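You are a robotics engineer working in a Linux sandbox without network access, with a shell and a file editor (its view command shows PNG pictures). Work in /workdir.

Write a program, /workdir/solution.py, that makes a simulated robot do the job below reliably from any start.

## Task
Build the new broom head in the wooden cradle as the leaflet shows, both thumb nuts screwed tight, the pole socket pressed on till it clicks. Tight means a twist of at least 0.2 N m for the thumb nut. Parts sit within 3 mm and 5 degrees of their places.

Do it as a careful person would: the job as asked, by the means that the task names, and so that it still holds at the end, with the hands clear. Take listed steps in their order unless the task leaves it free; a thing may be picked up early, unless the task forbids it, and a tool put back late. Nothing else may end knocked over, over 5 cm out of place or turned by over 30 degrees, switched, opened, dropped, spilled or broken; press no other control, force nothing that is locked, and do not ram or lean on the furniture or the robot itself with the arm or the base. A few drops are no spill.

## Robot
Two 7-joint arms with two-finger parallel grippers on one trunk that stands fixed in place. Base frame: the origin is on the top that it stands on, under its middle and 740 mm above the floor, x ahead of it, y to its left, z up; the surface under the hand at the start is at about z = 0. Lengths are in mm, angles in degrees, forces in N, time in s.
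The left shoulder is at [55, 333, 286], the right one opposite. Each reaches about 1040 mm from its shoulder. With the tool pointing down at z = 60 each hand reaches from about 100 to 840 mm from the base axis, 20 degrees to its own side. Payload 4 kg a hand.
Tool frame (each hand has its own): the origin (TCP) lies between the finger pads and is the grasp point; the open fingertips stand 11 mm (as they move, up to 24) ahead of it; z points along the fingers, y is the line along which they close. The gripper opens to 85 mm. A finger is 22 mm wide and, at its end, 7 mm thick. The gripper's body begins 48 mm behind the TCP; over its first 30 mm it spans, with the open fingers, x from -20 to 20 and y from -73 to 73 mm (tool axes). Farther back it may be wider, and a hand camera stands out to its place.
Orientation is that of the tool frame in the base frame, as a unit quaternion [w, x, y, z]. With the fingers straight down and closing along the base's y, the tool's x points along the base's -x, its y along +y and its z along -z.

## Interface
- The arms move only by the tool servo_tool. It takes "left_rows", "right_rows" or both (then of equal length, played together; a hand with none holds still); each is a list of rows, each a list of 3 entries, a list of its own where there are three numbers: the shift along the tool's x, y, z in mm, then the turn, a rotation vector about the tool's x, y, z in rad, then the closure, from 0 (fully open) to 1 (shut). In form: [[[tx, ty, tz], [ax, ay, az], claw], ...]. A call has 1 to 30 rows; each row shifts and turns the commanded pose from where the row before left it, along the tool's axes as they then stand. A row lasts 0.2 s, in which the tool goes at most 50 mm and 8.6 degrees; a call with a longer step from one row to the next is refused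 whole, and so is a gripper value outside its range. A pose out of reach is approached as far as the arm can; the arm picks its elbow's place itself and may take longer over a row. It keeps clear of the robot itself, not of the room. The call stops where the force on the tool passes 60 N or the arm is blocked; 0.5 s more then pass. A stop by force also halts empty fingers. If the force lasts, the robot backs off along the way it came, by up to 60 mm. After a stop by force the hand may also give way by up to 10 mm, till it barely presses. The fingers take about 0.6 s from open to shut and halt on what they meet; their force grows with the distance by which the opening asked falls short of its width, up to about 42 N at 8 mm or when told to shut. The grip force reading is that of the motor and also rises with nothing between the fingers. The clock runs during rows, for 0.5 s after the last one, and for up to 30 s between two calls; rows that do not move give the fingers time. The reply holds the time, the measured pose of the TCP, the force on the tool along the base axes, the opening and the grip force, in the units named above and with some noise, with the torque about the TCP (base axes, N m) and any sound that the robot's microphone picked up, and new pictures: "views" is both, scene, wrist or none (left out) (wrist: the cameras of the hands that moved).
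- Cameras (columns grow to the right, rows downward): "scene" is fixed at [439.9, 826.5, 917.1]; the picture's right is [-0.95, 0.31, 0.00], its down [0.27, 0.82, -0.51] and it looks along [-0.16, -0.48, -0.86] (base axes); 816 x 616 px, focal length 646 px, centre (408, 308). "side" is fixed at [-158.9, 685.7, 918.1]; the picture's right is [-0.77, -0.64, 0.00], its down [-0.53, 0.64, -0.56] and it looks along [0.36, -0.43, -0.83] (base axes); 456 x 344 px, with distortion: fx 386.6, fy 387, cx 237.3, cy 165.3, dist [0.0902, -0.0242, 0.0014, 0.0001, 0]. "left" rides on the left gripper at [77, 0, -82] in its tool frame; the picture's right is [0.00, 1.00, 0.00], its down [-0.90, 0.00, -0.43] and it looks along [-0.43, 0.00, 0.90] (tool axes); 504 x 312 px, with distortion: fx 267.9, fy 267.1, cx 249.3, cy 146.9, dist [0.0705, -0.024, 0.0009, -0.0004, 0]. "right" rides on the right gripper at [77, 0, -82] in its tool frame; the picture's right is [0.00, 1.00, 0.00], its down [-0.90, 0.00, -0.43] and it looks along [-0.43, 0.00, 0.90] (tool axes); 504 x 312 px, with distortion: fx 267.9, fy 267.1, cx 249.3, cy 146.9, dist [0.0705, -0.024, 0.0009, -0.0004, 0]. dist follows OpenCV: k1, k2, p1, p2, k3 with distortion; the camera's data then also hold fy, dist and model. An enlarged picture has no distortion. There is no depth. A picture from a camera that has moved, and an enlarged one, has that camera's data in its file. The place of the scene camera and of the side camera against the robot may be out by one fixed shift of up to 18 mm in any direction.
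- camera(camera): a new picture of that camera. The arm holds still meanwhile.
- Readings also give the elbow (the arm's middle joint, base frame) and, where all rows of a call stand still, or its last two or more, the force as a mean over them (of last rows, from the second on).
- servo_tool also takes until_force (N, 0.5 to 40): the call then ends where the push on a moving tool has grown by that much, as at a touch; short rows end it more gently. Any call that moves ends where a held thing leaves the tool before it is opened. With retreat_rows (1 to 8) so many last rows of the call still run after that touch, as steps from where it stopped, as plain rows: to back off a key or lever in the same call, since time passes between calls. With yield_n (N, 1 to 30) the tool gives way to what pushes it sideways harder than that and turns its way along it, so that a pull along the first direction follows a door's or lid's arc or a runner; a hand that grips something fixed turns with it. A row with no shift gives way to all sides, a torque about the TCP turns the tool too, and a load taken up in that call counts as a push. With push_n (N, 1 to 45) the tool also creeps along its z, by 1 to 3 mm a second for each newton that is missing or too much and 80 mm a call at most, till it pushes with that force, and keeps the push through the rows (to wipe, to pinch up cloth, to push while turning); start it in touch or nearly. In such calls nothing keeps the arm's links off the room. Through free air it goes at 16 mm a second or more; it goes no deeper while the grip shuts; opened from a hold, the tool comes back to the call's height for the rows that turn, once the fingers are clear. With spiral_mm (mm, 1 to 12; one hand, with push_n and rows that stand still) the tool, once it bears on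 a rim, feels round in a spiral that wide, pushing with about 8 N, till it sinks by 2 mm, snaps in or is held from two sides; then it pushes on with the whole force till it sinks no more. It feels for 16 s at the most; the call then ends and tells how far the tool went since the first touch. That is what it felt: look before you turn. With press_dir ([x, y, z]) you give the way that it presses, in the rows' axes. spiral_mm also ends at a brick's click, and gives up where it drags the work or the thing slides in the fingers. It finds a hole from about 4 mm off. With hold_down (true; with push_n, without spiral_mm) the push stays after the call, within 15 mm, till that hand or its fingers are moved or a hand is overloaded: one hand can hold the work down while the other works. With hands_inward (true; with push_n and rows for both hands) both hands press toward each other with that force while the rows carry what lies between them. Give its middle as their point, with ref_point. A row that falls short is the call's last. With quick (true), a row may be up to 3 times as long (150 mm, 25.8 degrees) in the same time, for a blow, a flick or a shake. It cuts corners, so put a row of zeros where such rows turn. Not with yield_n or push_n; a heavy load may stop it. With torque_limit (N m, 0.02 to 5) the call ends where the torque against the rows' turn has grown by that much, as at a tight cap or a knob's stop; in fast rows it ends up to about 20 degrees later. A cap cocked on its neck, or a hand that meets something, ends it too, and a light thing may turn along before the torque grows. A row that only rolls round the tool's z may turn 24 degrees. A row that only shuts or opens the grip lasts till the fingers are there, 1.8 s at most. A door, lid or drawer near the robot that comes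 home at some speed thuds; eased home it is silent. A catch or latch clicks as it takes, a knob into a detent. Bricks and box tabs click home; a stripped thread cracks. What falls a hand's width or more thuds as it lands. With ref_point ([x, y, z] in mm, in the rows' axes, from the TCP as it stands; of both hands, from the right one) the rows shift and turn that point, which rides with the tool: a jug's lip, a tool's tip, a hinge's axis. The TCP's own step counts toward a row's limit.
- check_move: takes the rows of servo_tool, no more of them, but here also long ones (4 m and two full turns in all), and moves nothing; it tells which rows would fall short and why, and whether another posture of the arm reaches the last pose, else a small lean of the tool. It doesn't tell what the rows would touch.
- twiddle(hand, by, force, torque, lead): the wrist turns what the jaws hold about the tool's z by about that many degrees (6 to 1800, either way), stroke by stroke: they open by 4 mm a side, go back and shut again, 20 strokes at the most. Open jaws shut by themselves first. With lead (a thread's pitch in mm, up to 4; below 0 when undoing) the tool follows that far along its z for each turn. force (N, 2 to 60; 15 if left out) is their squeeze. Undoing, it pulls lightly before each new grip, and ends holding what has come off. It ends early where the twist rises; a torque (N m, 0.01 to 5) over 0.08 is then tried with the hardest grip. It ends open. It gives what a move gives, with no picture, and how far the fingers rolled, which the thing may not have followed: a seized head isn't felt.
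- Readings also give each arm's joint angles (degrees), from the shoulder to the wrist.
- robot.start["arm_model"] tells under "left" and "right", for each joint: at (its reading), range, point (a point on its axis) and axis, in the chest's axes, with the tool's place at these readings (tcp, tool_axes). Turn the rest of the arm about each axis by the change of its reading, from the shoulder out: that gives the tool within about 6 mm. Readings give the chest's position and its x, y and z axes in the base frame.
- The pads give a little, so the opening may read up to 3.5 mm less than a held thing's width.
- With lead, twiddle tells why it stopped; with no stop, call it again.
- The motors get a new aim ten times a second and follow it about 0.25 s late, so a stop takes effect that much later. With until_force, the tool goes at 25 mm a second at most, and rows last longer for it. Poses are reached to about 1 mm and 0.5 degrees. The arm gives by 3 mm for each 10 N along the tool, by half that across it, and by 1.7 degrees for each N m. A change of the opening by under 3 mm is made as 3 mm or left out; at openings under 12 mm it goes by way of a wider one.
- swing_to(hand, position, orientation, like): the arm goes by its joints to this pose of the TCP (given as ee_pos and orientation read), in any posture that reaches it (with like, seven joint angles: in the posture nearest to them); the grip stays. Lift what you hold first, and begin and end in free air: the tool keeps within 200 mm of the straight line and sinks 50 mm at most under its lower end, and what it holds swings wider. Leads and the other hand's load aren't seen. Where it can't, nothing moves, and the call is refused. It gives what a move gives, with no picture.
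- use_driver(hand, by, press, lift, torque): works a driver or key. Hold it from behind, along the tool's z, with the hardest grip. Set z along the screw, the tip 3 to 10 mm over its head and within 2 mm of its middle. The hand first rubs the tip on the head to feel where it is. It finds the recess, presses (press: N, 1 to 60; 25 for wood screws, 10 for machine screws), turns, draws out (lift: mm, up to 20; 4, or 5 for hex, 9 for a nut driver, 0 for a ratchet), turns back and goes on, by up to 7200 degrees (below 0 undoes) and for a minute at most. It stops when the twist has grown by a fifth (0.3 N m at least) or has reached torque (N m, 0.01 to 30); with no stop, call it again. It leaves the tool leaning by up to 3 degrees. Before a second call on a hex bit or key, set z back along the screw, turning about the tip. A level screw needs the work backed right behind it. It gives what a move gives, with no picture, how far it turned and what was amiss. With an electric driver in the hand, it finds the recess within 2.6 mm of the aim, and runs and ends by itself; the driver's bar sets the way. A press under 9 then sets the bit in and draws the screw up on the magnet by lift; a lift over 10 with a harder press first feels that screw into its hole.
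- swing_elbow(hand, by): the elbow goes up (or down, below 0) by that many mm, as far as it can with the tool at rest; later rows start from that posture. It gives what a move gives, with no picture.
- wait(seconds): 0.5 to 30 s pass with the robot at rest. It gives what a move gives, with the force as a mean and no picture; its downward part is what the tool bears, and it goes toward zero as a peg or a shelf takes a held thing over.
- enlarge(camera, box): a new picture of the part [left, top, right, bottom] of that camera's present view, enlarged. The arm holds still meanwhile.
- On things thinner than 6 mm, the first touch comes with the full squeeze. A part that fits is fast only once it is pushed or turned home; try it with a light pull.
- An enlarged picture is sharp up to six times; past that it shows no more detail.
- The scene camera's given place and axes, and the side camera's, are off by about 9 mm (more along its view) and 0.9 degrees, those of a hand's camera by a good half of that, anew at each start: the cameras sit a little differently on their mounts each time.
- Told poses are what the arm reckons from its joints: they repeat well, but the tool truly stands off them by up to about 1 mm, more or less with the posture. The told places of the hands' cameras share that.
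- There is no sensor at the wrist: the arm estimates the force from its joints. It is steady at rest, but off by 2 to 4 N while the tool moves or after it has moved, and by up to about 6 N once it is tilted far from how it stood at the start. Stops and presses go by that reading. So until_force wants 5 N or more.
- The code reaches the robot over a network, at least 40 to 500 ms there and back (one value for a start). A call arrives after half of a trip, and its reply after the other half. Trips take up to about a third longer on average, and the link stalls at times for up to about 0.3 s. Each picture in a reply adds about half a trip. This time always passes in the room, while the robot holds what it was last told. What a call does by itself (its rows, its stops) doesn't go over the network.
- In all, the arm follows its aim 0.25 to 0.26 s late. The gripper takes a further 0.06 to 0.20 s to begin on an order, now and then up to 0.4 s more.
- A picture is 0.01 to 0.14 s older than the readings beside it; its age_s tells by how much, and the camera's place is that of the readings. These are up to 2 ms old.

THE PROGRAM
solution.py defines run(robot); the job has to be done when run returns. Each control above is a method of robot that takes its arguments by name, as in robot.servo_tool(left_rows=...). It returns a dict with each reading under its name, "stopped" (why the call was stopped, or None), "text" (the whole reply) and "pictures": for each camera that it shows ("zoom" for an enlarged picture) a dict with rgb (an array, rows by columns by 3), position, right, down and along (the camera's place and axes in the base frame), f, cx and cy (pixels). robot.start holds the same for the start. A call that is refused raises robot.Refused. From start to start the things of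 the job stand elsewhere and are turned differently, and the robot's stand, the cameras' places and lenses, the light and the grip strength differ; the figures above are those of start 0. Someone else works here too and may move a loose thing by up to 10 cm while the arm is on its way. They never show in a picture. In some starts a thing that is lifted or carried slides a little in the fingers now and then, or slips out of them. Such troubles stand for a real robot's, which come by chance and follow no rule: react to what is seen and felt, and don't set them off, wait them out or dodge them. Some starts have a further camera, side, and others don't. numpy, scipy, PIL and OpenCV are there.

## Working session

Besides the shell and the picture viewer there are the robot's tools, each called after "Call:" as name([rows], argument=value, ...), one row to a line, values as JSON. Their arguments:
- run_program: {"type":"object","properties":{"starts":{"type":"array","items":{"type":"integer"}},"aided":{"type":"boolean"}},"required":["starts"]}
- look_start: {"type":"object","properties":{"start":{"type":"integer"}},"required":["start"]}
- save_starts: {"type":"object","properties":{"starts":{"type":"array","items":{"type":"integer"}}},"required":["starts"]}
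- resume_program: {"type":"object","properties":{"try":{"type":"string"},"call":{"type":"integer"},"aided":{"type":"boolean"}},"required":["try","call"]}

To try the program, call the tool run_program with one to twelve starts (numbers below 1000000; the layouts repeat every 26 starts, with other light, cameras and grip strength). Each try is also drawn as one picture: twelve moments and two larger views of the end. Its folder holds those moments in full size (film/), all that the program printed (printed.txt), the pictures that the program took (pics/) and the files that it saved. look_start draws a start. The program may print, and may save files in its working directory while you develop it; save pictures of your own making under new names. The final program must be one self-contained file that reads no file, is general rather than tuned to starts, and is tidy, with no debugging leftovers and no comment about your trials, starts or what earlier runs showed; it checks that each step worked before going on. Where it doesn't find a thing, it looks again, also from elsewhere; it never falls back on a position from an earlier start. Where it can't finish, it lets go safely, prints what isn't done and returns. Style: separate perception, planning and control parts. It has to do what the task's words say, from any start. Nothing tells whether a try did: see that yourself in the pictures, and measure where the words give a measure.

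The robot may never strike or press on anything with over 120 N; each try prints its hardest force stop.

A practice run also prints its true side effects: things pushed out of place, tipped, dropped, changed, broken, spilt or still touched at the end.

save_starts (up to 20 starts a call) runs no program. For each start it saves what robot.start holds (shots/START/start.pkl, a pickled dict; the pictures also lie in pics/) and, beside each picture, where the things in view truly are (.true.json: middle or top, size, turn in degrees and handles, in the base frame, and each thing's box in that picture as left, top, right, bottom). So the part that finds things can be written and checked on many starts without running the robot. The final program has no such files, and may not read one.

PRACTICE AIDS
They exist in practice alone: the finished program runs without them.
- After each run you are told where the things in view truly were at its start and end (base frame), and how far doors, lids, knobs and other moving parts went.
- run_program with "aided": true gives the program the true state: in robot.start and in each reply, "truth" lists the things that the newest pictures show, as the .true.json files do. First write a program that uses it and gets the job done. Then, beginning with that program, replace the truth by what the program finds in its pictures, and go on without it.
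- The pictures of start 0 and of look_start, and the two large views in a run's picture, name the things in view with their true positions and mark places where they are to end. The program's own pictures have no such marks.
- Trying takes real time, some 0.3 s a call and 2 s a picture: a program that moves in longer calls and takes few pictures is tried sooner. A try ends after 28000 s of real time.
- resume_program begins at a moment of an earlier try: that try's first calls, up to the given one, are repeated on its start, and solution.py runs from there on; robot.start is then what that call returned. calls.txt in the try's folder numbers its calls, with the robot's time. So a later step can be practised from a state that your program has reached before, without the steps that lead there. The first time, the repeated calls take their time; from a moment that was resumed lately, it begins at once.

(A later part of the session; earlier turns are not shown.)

View /workdir/runs/076_start31038/film.png

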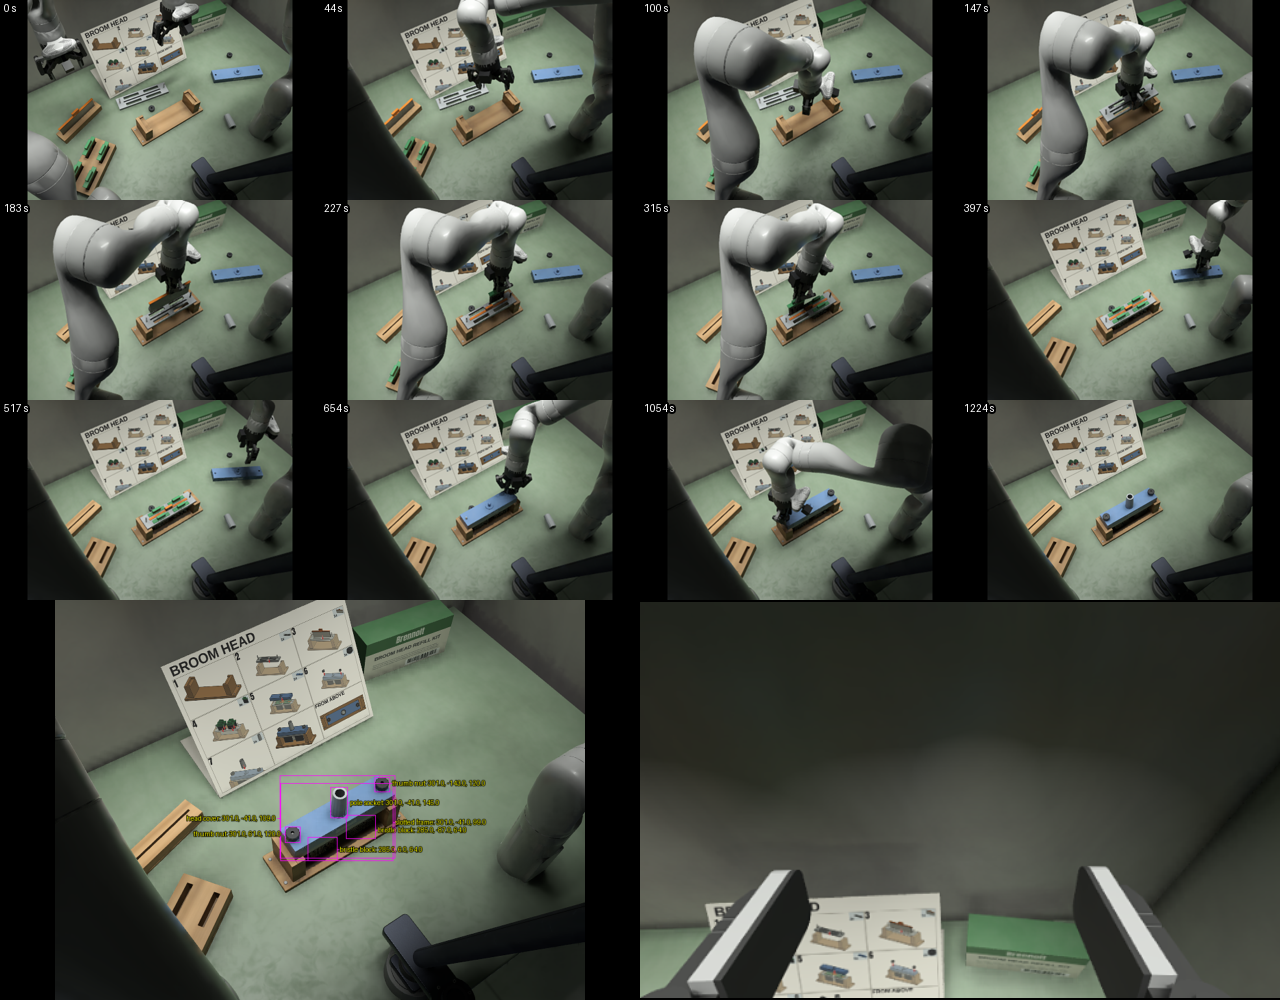

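Call:
run_program(starts=[31042,31043,31050,31051,31052,31053,31054,31055])

```text
start 31042: the program ran to its end; ended at 1112 s after 443 calls; force stops 0; side effects: none; picture: runs/077_start31042/film.png
truly, at the start (base frame, mm): slotted frame middle [388.0, -23.0, 25.0], turned 106.0 degrees; bristle block middle [186.0, 302.0, 50.0], turned -68.0 degrees; bristle block middle [238.0, 324.0, 50.0], turned -68.0 degrees; bristle block middle [224.0, 210.0, 50.0], turned -68.0 degrees; bristle block middle [276.0, 231.0, 50.0], turned -68.0 degrees; squeegee strip middle [391.0, 300.0, 50.0], turned -93.0 degrees; head cover middle [192.0, -447.0, 23.0], turned 6.0 degrees; thumb nut middle [398.0, -406.0, 8.0], turned 105.0 degrees; thumb nut middle [92.0, -204.0, 8.0], turned 148.0 degrees; pole socket middle [327.0, -180.0, 15.0], turned 157.0 degrees; leaflet middle [565.0, -37.0, 133.0], turned -91.0 degrees; strip holder middle [390.0, 300.0, 15.0], turned -93.0 degrees; bristle holder middle [231.0, 267.0, 18.0], turned -68.0 degrees; refill carton middle [610.0, -480.0, 60.0], turned -96.0 degrees
truly, at the end (base frame, mm): slotted frame middle [250.0, -40.0, 99.0], turned 90.0 degrees; bristle block middle [234.0, 6.0, 64.0], turned 90.0 degrees; bristle block middle [266.0, 6.0, 64.0], turned -90.0 degrees; bristle block middle [233.0, -86.0, 64.0], turned -90.0 degrees; bristle block middle [266.0, -87.0, 64.0], turned -90.0 degrees; squeegee strip middle [250.0, -40.0, 64.0], turned 90.0 degrees; head cover middle [250.0, -40.0, 109.0], turned 90.0 degrees; thumb nut middle [250.0, -142.0, 120.0], turned 140.0 degrees; thumb nut middle [250.0, 62.0, 120.0], turned -142.0 degrees; pole socket middle [250.0, -40.0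, 145.0], turned 48.0 degrees
The broom head is built.

start 31043: the program ran to its end; ended at 1079 s after 443 calls; force stops 0; side effects: none; picture: runs/077_start31043/film.png
truly, at the start (base frame, mm): slotted frame middle [422.0, 14.0, 25.0], turned -101.0 degrees; bristle block middle [163.0, 320.0, 50.0], turned -63.0 degrees; bristle block middle [213.0, 345.0, 50.0], turned -63.0 degrees; bristle block middle [208.0, 230.0, 50.0], turned -63.0 degrees; bristle block middle [258.0, 255.0, 50.0], turned -63.0 degrees; squeegee strip middle [439.0, 301.0, 50.0], turned -74.0 degrees; head cover middle [74.0, -190.0, 23.0], turned 156.0 degrees; thumb nut middle [376.0, -497.0, 8.0], turned 51.0 degrees; thumb nut middle [404.0, -207.0, 8.0], turned 124.0 degrees; pole socket middle [369.0, -375.0, 15.0], turned 41.0 degrees; strip holder middle [438.0, 300.0, 15.0], turned -74.0 degrees; leaflet middle [624.0, -45.0, 133.0], turned -90.0 degrees; bristle holder middle [210.0, 288.0, 18.0], turned -63.0 degrees
truly, at the end (base frame, mm): slotted frame middle [301.0, -39.0, 99.0], turned -90.0 degrees; bristle block middle [285.0, 6.0, 64.0], turned -90.0 degrees; bristle block middle [284.0, -86.0, 64.0], turned -90.0 degrees; bristle block middle [318.0, 6.0, 64.0], turned -90.0 degrees; bristle block middle [318.0, -86.0, 64.0], turned -90.0 degrees; squeegee strip middle [301.0, -40.0, 64.0], turned -90.0 degrees; head cover middle [301.0, -40.0, 109.0], turned 90.0 degrees; thumb nut middle [301.0, 63.0, 120.0], turned 110.0 degrees; thumb nut middle [301.0, -141.0, 120.0], turned 97.0 degrees; pole socket middle [301.0, -40.0, 145.0], turned -152.0 degrees
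While fitting the socket: the socket is not where it was.
The broom head is built.

start 31050: the program ran to its end; ended at 1122 s after 391 calls; force stops 0; side effects: none; picture: runs/077_start31050/film.png
truly, at the start (base frame, mm): slotted frame middle [452.0, -129.0, 25.0], turned -86.0 degrees; bristle block middle [222.0, 224.0, 50.0], turned -86.0 degrees; bristle block middle [278.0, 228.0, 50.0], turned -86.0 degrees; bristle block middle [229.0, 125.0, 50.0], turned -86.0 degrees; bristle block middle [285.0, 129.0, 50.0], turned -86.0 degrees; squeegee strip middle [459.0, 198.0, 50.0], turned -103.0 degrees; head cover middle [196.0, -311.0, 23.0], turned -80.0 degrees; thumb nut middle [571.0, -385.0, 8.0], turned -155.0 degrees; thumb nut middle [422.0, -501.0, 8.0], turned 42.0 degrees; pole socket middle [343.0, -318.0, 15.0], turned -63.0 degrees; refill carton middle [660.0, -530.0, 60.0], turned -96.0 degrees; leaflet middle [624.0, -90.0, 133.0], turned -90.0 degrees; strip holder middle [458.0, 198.0, 15.0], turned -103.0 degrees; bristle holder middle [253.0, 177.0, 18.0], turned -86.0 degrees
truly, at the end (base frame, mm): slotted frame middle [301.0, -90.0, 99.0], turned -90.0 degrees; bristle block middle [284.0, -44.0, 64.0], turned -90.0 degrees; bristle block middle [317.0, -44.0, 64.0], turned -90.0 degrees; bristle block middle [285.0, -137.0, 64.0], turned -90.0 degrees; bristle block middle [318.0, -136.0, 64.0], turned -89.0 degrees; squeegee strip middle [301.0, -90.0, 64.0], turned 90.0 degrees; head cover middle [301.0, -90.0, 109.0], turned -89.0 degrees; thumb nut middle [301.0, 12.0, 120.0], turned -64.0 degrees; thumb nut middle [301.0, -192.0, 120.0], turned 78.0 degrees; pole socket middle [301.0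, -90.0, 145.0], turned 121.0 degrees
The broom head is built.

start 31051: the program ran to its end; ended at 1051 s after 421 calls; force stops 0; side effects: none; picture: runs/077_start31051/film.png
truly, at the start (base frame, mm): slotted frame middle [417.0, -57.0, 25.0], turned -83.0 degrees; bristle block middle [223.0, 256.0, 50.0], turned -73.0 degrees; bristle block middle [277.0, 272.0, 50.0], turned -73.0 degrees; bristle block middle [253.0, 160.0, 50.0], turned -73.0 degrees; bristle block middle [306.0, 177.0, 50.0], turned -73.0 degrees; squeegee strip middle [421.0, 267.0, 50.0], turned -91.0 degrees; head cover middle [318.0, -391.0, 23.0], turned -1.0 degrees; thumb nut middle [534.0, -331.0, 8.0], turned -78.0 degrees; thumb nut middle [427.0, -286.0, 8.0], turned -48.0 degrees; pole socket middle [341.0, -293.0, 15.0], turned -113.0 degrees; strip holder middle [420.0, 267.0, 15.0], turned -91.0 degrees; leaflet middle [612.0, -52.0, 133.0], turned -91.0 degrees; bristle holder middle [265.0, 216.0, 18.0], turned -73.0 degrees; refill carton middle [660.0, -530.0, 60.0], turned -96.0 degrees
truly, at the end (base frame, mm): slotted frame middle [300.0, -91.0, 99.0], turned -90.0 degrees; bristle block middle [284.0, -45.0, 64.0], turned -90.0 degrees; bristle block middle [317.0, -45.0, 64.0], turned -90.0 degrees; bristle block middle [285.0, -137.0, 64.0], turned -90.0 degrees; bristle block middle [318.0, -136.0, 64.0], turned -90.0 degrees; squeegee strip middle [300.0, -91.0, 64.0], turned -90.0 degrees; head cover middle [301.0, -90.0, 109.0], turned 91.0 degrees; thumb nut middle [300.0, 11.0, 120.0], turned -11.0 degrees; thumb nut middle [301.0, -193.0, 120.0], turned -42.0 degrees; pole socket middle [301.0, -90.0, 145.0],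 turned 151.0 degrees
While fitting the nut: the nut is not where it was.
The broom head is built.

start 31052: the program ran to its end; ended at 1096 s after 450 calls; force stops 0; side effects: none; picture: runs/077_start31052/film.png
truly, at the start (base frame, mm): slotted frame middle [428.0, 258.0, 25.0], turned 64.0 degrees; bristle block middle [176.0, 472.0, 50.0], turned -101.0 degrees; bristle block middle [231.0, 461.0, 50.0], turned -101.0 degrees; bristle block middle [156.0, 374.0, 50.0], turned -101.0 degrees; bristle block middle [211.0, 363.0, 50.0], turned -101.0 degrees; squeegee strip middle [324.0, 572.0, 50.0], turned -91.0 degrees; head cover middle [150.0, 79.0, 23.0], turned -67.0 degrees; thumb nut middle [417.0, 105.0, 8.0], turned -128.0 degrees; thumb nut middle [291.0, 11.0, 8.0], turned -88.0 degrees; pole socket middle [223.0, -134.0, 15.0], turned -132.0 degrees; strip holder middle [323.0, 572.0, 15.0], turned -91.0 degrees; bristle holder middle [194.0, 418.0, 18.0], turned -101.0 degrees; leaflet middle [624.0, 210.0, 133.0], turned -90.0 degrees
truly, at the end (base frame, mm): slotted frame middle [299.0, 210.0, 99.0], turned 90.0 degrees; bristle block middle [283.0, 164.0, 64.0], turned 89.0 degrees; bristle block middle [316.0, 164.0, 64.0], turned -90.0 degrees; bristle block middle [283.0, 256.0, 64.0], turned -90.0 degrees; bristle block middle [316.0, 256.0, 64.0], turned -90.0 degrees; squeegee strip middle [299.0, 210.0, 64.0], turned -90.0 degrees; head cover middle [299.0, 210.0, 109.0], turned -90.0 degrees; thumb nut middle [299.0, 108.0, 120.0], turned -155.0 degrees; thumb nut middle [299.0, 312.0, 120.0], turned -113.0 degrees; pole socket middle [299.0, 210.0, 145.0], turned 38.0 degrees
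The broom head is built.

start 31053: the program ran to its end; ended at 1128 s after 478 calls; force stops 0; side effects: none; picture: runs/077_start31053/film.png
truly, at the start (base frame, mm): slotted frame middle [423.0, 103.0, 25.0], turned 84.0 degrees; bristle block middle [156.0, 536.0, 50.0], turned -95.0 degrees; bristle block middle [212.0, 531.0, 50.0], turned -95.0 degrees; bristle block middle [148.0, 436.0, 50.0], turned -95.0 degrees; bristle block middle [204.0, 431.0, 50.0], turned -95.0 degrees; squeegee strip middle [396.0, 519.0, 50.0], turned -126.0 degrees; head cover middle [124.0, 24.0, 23.0], turned -73.0 degrees; thumb nut middle [181.0, 248.0, 8.0], turned 64.0 degrees; thumb nut middle [377.0, -87.0, 8.0], turned -65.0 degrees; pole socket middle [234.0, 118.0, 15.0], turned 75.0 degrees; leaflet middle [624.0, 210.0, 133.0], turned -90.0 degrees; bristle holder middle [180.0, 484.0, 18.0], turned -95.0 degrees; strip holder middle [395.0, 519.0, 15.0], turned -126.0 degrees; refill carton middle [660.0, -230.0, 60.0], turned -96.0 degrees
truly, at the end (base frame, mm): slotted frame middle [300.0, 210.0, 99.0], turned 90.0 degrees; bristle block middle [284.0, 164.0, 64.0], turned 90.0 degrees; bristle block middle [317.0, 164.0, 64.0], turned 90.0 degrees; bristle block middle [284.0, 256.0, 64.0], turned -90.0 degrees; bristle block middle [317.0, 257.0, 64.0], turned -89.0 degrees; squeegee strip middle [300.0, 210.0, 64.0], turned 90.0 degrees; head cover middle [300.0, 210.0, 109.0], turned -90.0 degrees; thumb nut middle [300.0, 312.0, 120.0], turned 36.0 degrees; thumb nut middle [301.0, 108.0, 120.0], turned -61.0 degrees; pole socket middle [300.0, 209.0, 145.0], turned 80.0 degrees
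While fitting the socket: no socket was found that a hand can take.
While fitting the socket: no socket was found that a hand can take.
The broom head is built.

start 31054: the program ran to its end; ended at 1143 s after 440 calls; force stops 0; side effects: none; picture: runs/077_start31054/film.png
truly, at the start (base frame, mm): slotted frame middle [423.0, 206.0, 25.0], turned 84.0 degrees; bristle block middle [303.0, 538.0, 50.0], turned -100.0 degrees; bristle block middle [358.0, 529.0, 50.0], turned -100.0 degrees; bristle block middle [286.0, 440.0, 50.0], turned -100.0 degrees; bristle block middle [341.0, 430.0, 50.0], turned -100.0 degrees; squeegee strip middle [431.0, 503.0, 50.0], turned -91.0 degrees; head cover middle [123.0, -77.0, 23.0], turned 90.0 degrees; thumb nut middle [315.0, -231.0, 8.0], turned 34.0 degrees; thumb nut middle [440.0, -7.0, 8.0], turned 46.0 degrees; pole socket middle [524.0, -136.0, 15.0], turned 69.0 degrees; strip holder middle [430.0, 503.0, 15.0], turned -91.0 degrees; bristle holder middle [322.0, 484.0, 18.0], turned -100.0 degrees; leaflet middle [588.0, 235.0, 133.0], turned -87.0 degrees; refill carton middle [660.0, -230.0, 60.0], turned -96.0 degrees
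truly, at the end (base frame, mm): slotted frame middle [301.0, 210.0, 99.0], turned 90.0 degrees; bristle block middle [285.0, 163.0, 64.0], turned 90.0 degrees; bristle block middle [318.0, 163.0, 64.0], turned -90.0 degrees; bristle block middle [285.0, 255.0, 64.0], turned 90.0 degrees; bristle block middle [318.0, 256.0, 64.0], turned -90.0 degrees; squeegee strip middle [302.0, 210.0, 64.0], turned -90.0 degrees; head cover middle [301.0, 209.0, 109.0], turned 90.0 degrees; thumb nut middle [301.0, 312.0, 120.0], turned 130.0 degrees; thumb nut middle [301.0, 108.0, 120.0], turned 21.0 degrees; pole socket middle [301.0, 209.0, 145.0], turned 47.0 degrees
While fitting the socket: the part slipped out of the fingers.
The broom head is built.

start 31055: the program ran to its end; ended at 1132 s after 410 calls; force stops 0; side effects: none; picture: runs/077_start31055/film.png
truly, at the start (base frame, mm): slotted frame middle [441.0, -93.0, 25.0], turned -86.0 degrees; bristle block middle [289.0, 304.0, 50.0], turned -104.0 degrees; bristle block middle [344.0, 290.0, 50.0], turned -104.0 degrees; bristle block middle [265.0, 207.0, 50.0], turned -104.0 degrees; bristle block middle [320.0, 193.0, 50.0], turned -104.0 degrees; squeegee strip middle [451.0, 233.0, 50.0], turned -107.0 degrees; head cover middle [402.0, -376.0, 23.0], turned 1.0 degrees; thumb nut middle [433.0, -266.0, 8.0], turned 58.0 degrees; thumb nut middle [211.0, -62.0, 8.0], turned -132.0 degrees; pole socket middle [118.0, -240.0, 15.0], turned 80.0 degrees; strip holder middle [450.0, 233.0, 15.0], turned -107.0 degrees; bristle holder middle [304.0, 248.0, 18.0], turned -104.0 degrees; leaflet middle [627.0, -68.0, 133.0], turned -89.0 degrees
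truly, at the end (base frame, mm): slotted frame middle [301.0, -91.0, 99.0], turned -90.0 degrees; bristle block middle [284.0, -45.0, 64.0], turned 90.0 degrees; bristle block middle [318.0, -136.0, 64.0], turned -90.0 degrees; bristle block middle [285.0, -137.0, 64.0], turned -90.0 degrees; bristle block middle [318.0, -44.0, 64.0], turned -90.0 degrees; squeegee strip middle [300.0, -90.0, 64.0], turned -90.0 degrees; head cover middle [301.0, -91.0, 109.0], turned 91.0 degrees; thumb nut middle [301.0, -193.0, 120.0], turned 64.0 degrees; thumb nut middle [300.0, 11.0, 120.0], turned -131.0 degrees; pole socket middle [301.0, -91.0, 145.0], turned 31.0 degrees
The broom head is built.
```

```bash
cd /workdir && md5sum solution.py && for d in runs/074_* runs/075_* runs/076_* runs/077_*; do echo "$d $(md5sum < $d/solution.py | cut -c1-6) :: $(tr '\n' '|' < $d/printed.txt)"; done; echo; grep -n -i -E "click|twiddle|TIGHT|open\(|truth|pickle|np\.load|imread" solution.py
```

```text
dd9b46bac85cebfa95cf0bf58520c8e8  solution.py
runs/074_start31018 dd9b46 :: While fitting the cover: the part slipped out of the fingers.|The broom head is built.|
runs/074_start31019 dd9b46 :: The broom head is built.|
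runs/074_start31020 dd9b46 :: The broom head is built.|
runs/074_start31021 dd9b46 :: The broom head is built.|
runs/074_start31022 dd9b46 :: The broom head is built.|
runs/074_start31023 dd9b46 :: While fitting the strip: the part slipped out of the fingers.|The broom head is built.|
runs/075_start31030 dd9b46 :: The broom head is built.|
runs/075_start31031 dd9b46 :: The broom head is built.|
runs/075_start31032 dd9b46 :: The broom head is built.|
runs/075_start31033 dd9b46 :: The broom head is built.|
runs/075_start31034 dd9b46 :: The broom head is built.|
runs/075_start31035 dd9b46 :: While fitting the block: the block is not where it was.|The broom head is built.|
runs/076_start31036 dd9b46 :: While fitting the frame: the part slipped out of the fingers.|The broom head is built.|
runs/076_start31037 dd9b46 :: The broom head is built.|
runs/076_start31038 dd9b46 :: While fitting the cover: the part slipped out of the fingers.|While fitting the cover: the part slipped out of the fingers.|While fitting the cover: the part slipped out of the fingers.|The broom head is built.|
runs/076_start31039 dd9b46 :: The broom head is built.|
runs/076_start31040 dd9b46 :: While fitting the cover: the part slipped out of the fingers.|While fitting the nut: the nut is not where it was.|The broom head is built.|
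runs/076_start31041 dd9b46 :: The broom head is built.|
runs/077_start31042 dd9b46 :: The broom head is built.|
runs/077_start31043 dd9b46 :: While fitting the socket: the socket is not where it was.|The broom head is built.|
runs/077_start31050 dd9b46 :: The broom head is built.|
runs/077_start31051 dd9b46 :: While fitting the nut: the nut is not where it was.|The broom head is built.|
runs/077_start31052 dd9b46 :: The broom head is built.|
runs/077_start31053 dd9b46 :: While fitting the socket: no socket was found that a hand can take.|While fitting the socket: no socket was found that a hand can take.|The broom head is built.|
runs/077_start31054 dd9b46 :: While fitting the socket: the part slipped out of the fingers.|The broom head is built.|
runs/077_start31055 dd9b46 :: The broom head is built.|

1663:        """The grasps that there is room for as the part lies. In a tight spot they are sought in finer steps."""
1939:        reply = self._call("twiddle", hand=self.hand, by=degrees, force=20, torque=torque, lead=lead)
2593:    def tighten(self):
2603:            raise Trouble("the nut did not get tight")
2606:        """Presses the socket down with the shut fingers, harder and harder till it clicks, and then once more."""
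2608:        arm, clicked = self.arm, False
2612:            if clicked:
2614:            clicked = "heard: snap" in reply["text"]
2622:        (self.tighten if thing.kind == "nut" else self.press)()
```

```bash
cd /workdir && python3 - <<'E'
import ast
src=open('solution.py').read()
t=ast.parse(src)
for n in ast.walk(t):
    if isinstance(n,ast.FunctionDef):
        s=ast.get_source_segment(src,n)
        if 'click' in s or 'twiddle' in s or n.name=='run':
            print(s,'\n')
E
```

```text
def run(robot):
    builder = Builder(robot)
    try:
        builder.build()
        print("The broom head is built.")
    except Exception as trouble:
        left = ", ".join(kind for kind, _ in builder.to_do) or "the last check of the head"
        print(f"Stopped because {trouble}. Not done: {left}.")
    builder.stand_back() 

def screw(self, degrees, torque, lead):
        reply = self._call("twiddle", hand=self.hand, by=degrees, force=20, torque=torque, lead=lead)
        self.aim, self.closure = self.measured, closure_for(self.width)
        return reply 

def press(self):
        """Presses the socket down with the shut fingers, harder and harder till it clicks, and then once more."""
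        tool = self.get_over(60 + fingertip(0), 0)
        arm, clicked = self.arm, False
        arm.touch_down(tool)
        for force in PRESS_FORCES:
            reply = arm.move(arm.aim, rest=10, push_n=force)
            if clicked:
                break
            clicked = "heard: snap" in reply["text"]
        else:
            arm.move(raised(arm.aim, -3), speed=5, rest=3)
        arm.move(raised(arm.measured, 40)) 
```

```bash
cd /workdir && sed -n 2585,2680p solution.py; grep -n -E "^(PRESS_FORCES|NUT_TORQUE|[A-Z_]*TORQUE[A-Z_]*) " solution.py
```

```text
        if self.thing.kind == "nut" and not self.scout.inspect(self.hand, self.thing):
            raise Trouble("the nut is not on its stud")
        tool[:2, 3] = self.thing.pose[:2, 3]
        self.arm.closure = closure_for(width)
        self.arm.move(raised(tool, 35), rest=2)
        self.arm.move(raised(tool, 22), speed=40)
        return tool

    def tighten(self):
        """Screws the nut down till the twist rises to the torque."""
        tool = self.get_over(27, 42)
        if self.arm.home_in(tool, speed=25, until_force=10)["stopped"]:
            raise Trouble("the fingers met something on their way to the nut")
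        for _ in range(5):
            reason = self.arm.screw(1800, NUT_TORQUE, 1)["stopped"]
            if reason:
                break
        if "torque asked" not in (reason or ""):
            raise Trouble("the nut did not get tight")

    def press(self):
        """Presses the socket down with the shut fingers, harder and harder till it clicks, and then once more."""
        tool = self.get_over(60 + fingertip(0), 0)
        arm, clicked = self.arm, False
        arm.touch_down(tool)
        for force in PRESS_FORCES:
            reply = arm.move(arm.aim, rest=10, push_n=force)
            if clicked:
                break
            clicked = "heard: snap" in reply["text"]
        else:
            arm.move(raised(arm.aim, -3), speed=5, rest=3)
        arm.move(raised(arm.measured, 40))

    def fasten(self, place):
        """Screws or presses the seated part home, and looks whether it got there."""
        thing = self.thing
        (self.tighten if thing.kind == "nut" else self.press)()
        self.arm.release()
        home = raised(self.seat(thing.kind, place), -HOME_TRAVEL[thing.kind])
        if not self.scout.examine(self.hand, thing) or thing.off_level(home) > SEATED:
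            raise Trouble(f"the {thing.kind} was not seen to be home")

    # ---- Putting things right

    def face_head(self, part, goal):
        """Brings a hand in front of a long part of the head that is to go to a goal, and returns its reach."""
        riders = [thing for thing in self.world.things if thing.seated and thing.kind not in ROUND]
        reach = Handling(self.rig.planner, part, goal, riders).pick_for(part, [goal], self.hand_costs())
        if not reach.hand:
            raise NoWay("no hand can get at the head")
        self.hand = reach.hand
        self.face(reach.hand, part.pose @ reach.grasp.pose, reach.joints)
        return reach

    def reseat(self, frame, seat):
        """Lifts the head a little and sets it into the cradle."""
        reach = self.face_head(frame, seat)
        try:
            self.close_on(frame, reach)
            self.arm.move(raised(self.arm.aim, 12), speed=25)
            self.arm.move(raised(seat @ inverse(self.held), 16), speed=25)
            self.arm.feel_down(seat @ inverse(self.held), LOWEST_RIM[frame.kind])
        finally:
            self.arm.release()

    def fetch_back(self, frame):
        """Seeks the bare frame where it has left the cradle, and puts it in again."""
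        thing, frame.seated = self.thing, False
        self.install(frame.kind, FRAME_PLACE)
        self.thing = thing

    def check_head(self):
        """Looks whether what has been built lies level in the cradle, and sets it back where it has ridden up."""
        parts = [thing for thing in self.world.things if thing.seated]
        if not parts:
            return
        frame, seat = self.base_of("strip"), self.frame_seat()
        top = next((part for part in parts if part.kind == "cover"), frame)
        places = [inverse(frame.pose) @ part.pose for part in parts]

        def put_head(pose):
            for part, place in zip(parts, places):
                part.pose = pose @ place

        for _ in range(3):
            known = frame.pose
            if not self.scout.examine(self.hand, top):
                if len(parts) > 1:
                    raise Trouble("the head is no longer in the cradle")
                return self.fetch_back(frame)
            put_head(top.pose @ inverse(places[parts.index(top)]))
            try:
                if frame.sits_in(seat):
                    return
                self.reseat(frame, seat)
2282:NUT_TORQUE = 0.4
2283:PRESS_FORCES = (20, 30, 38, 45)
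```

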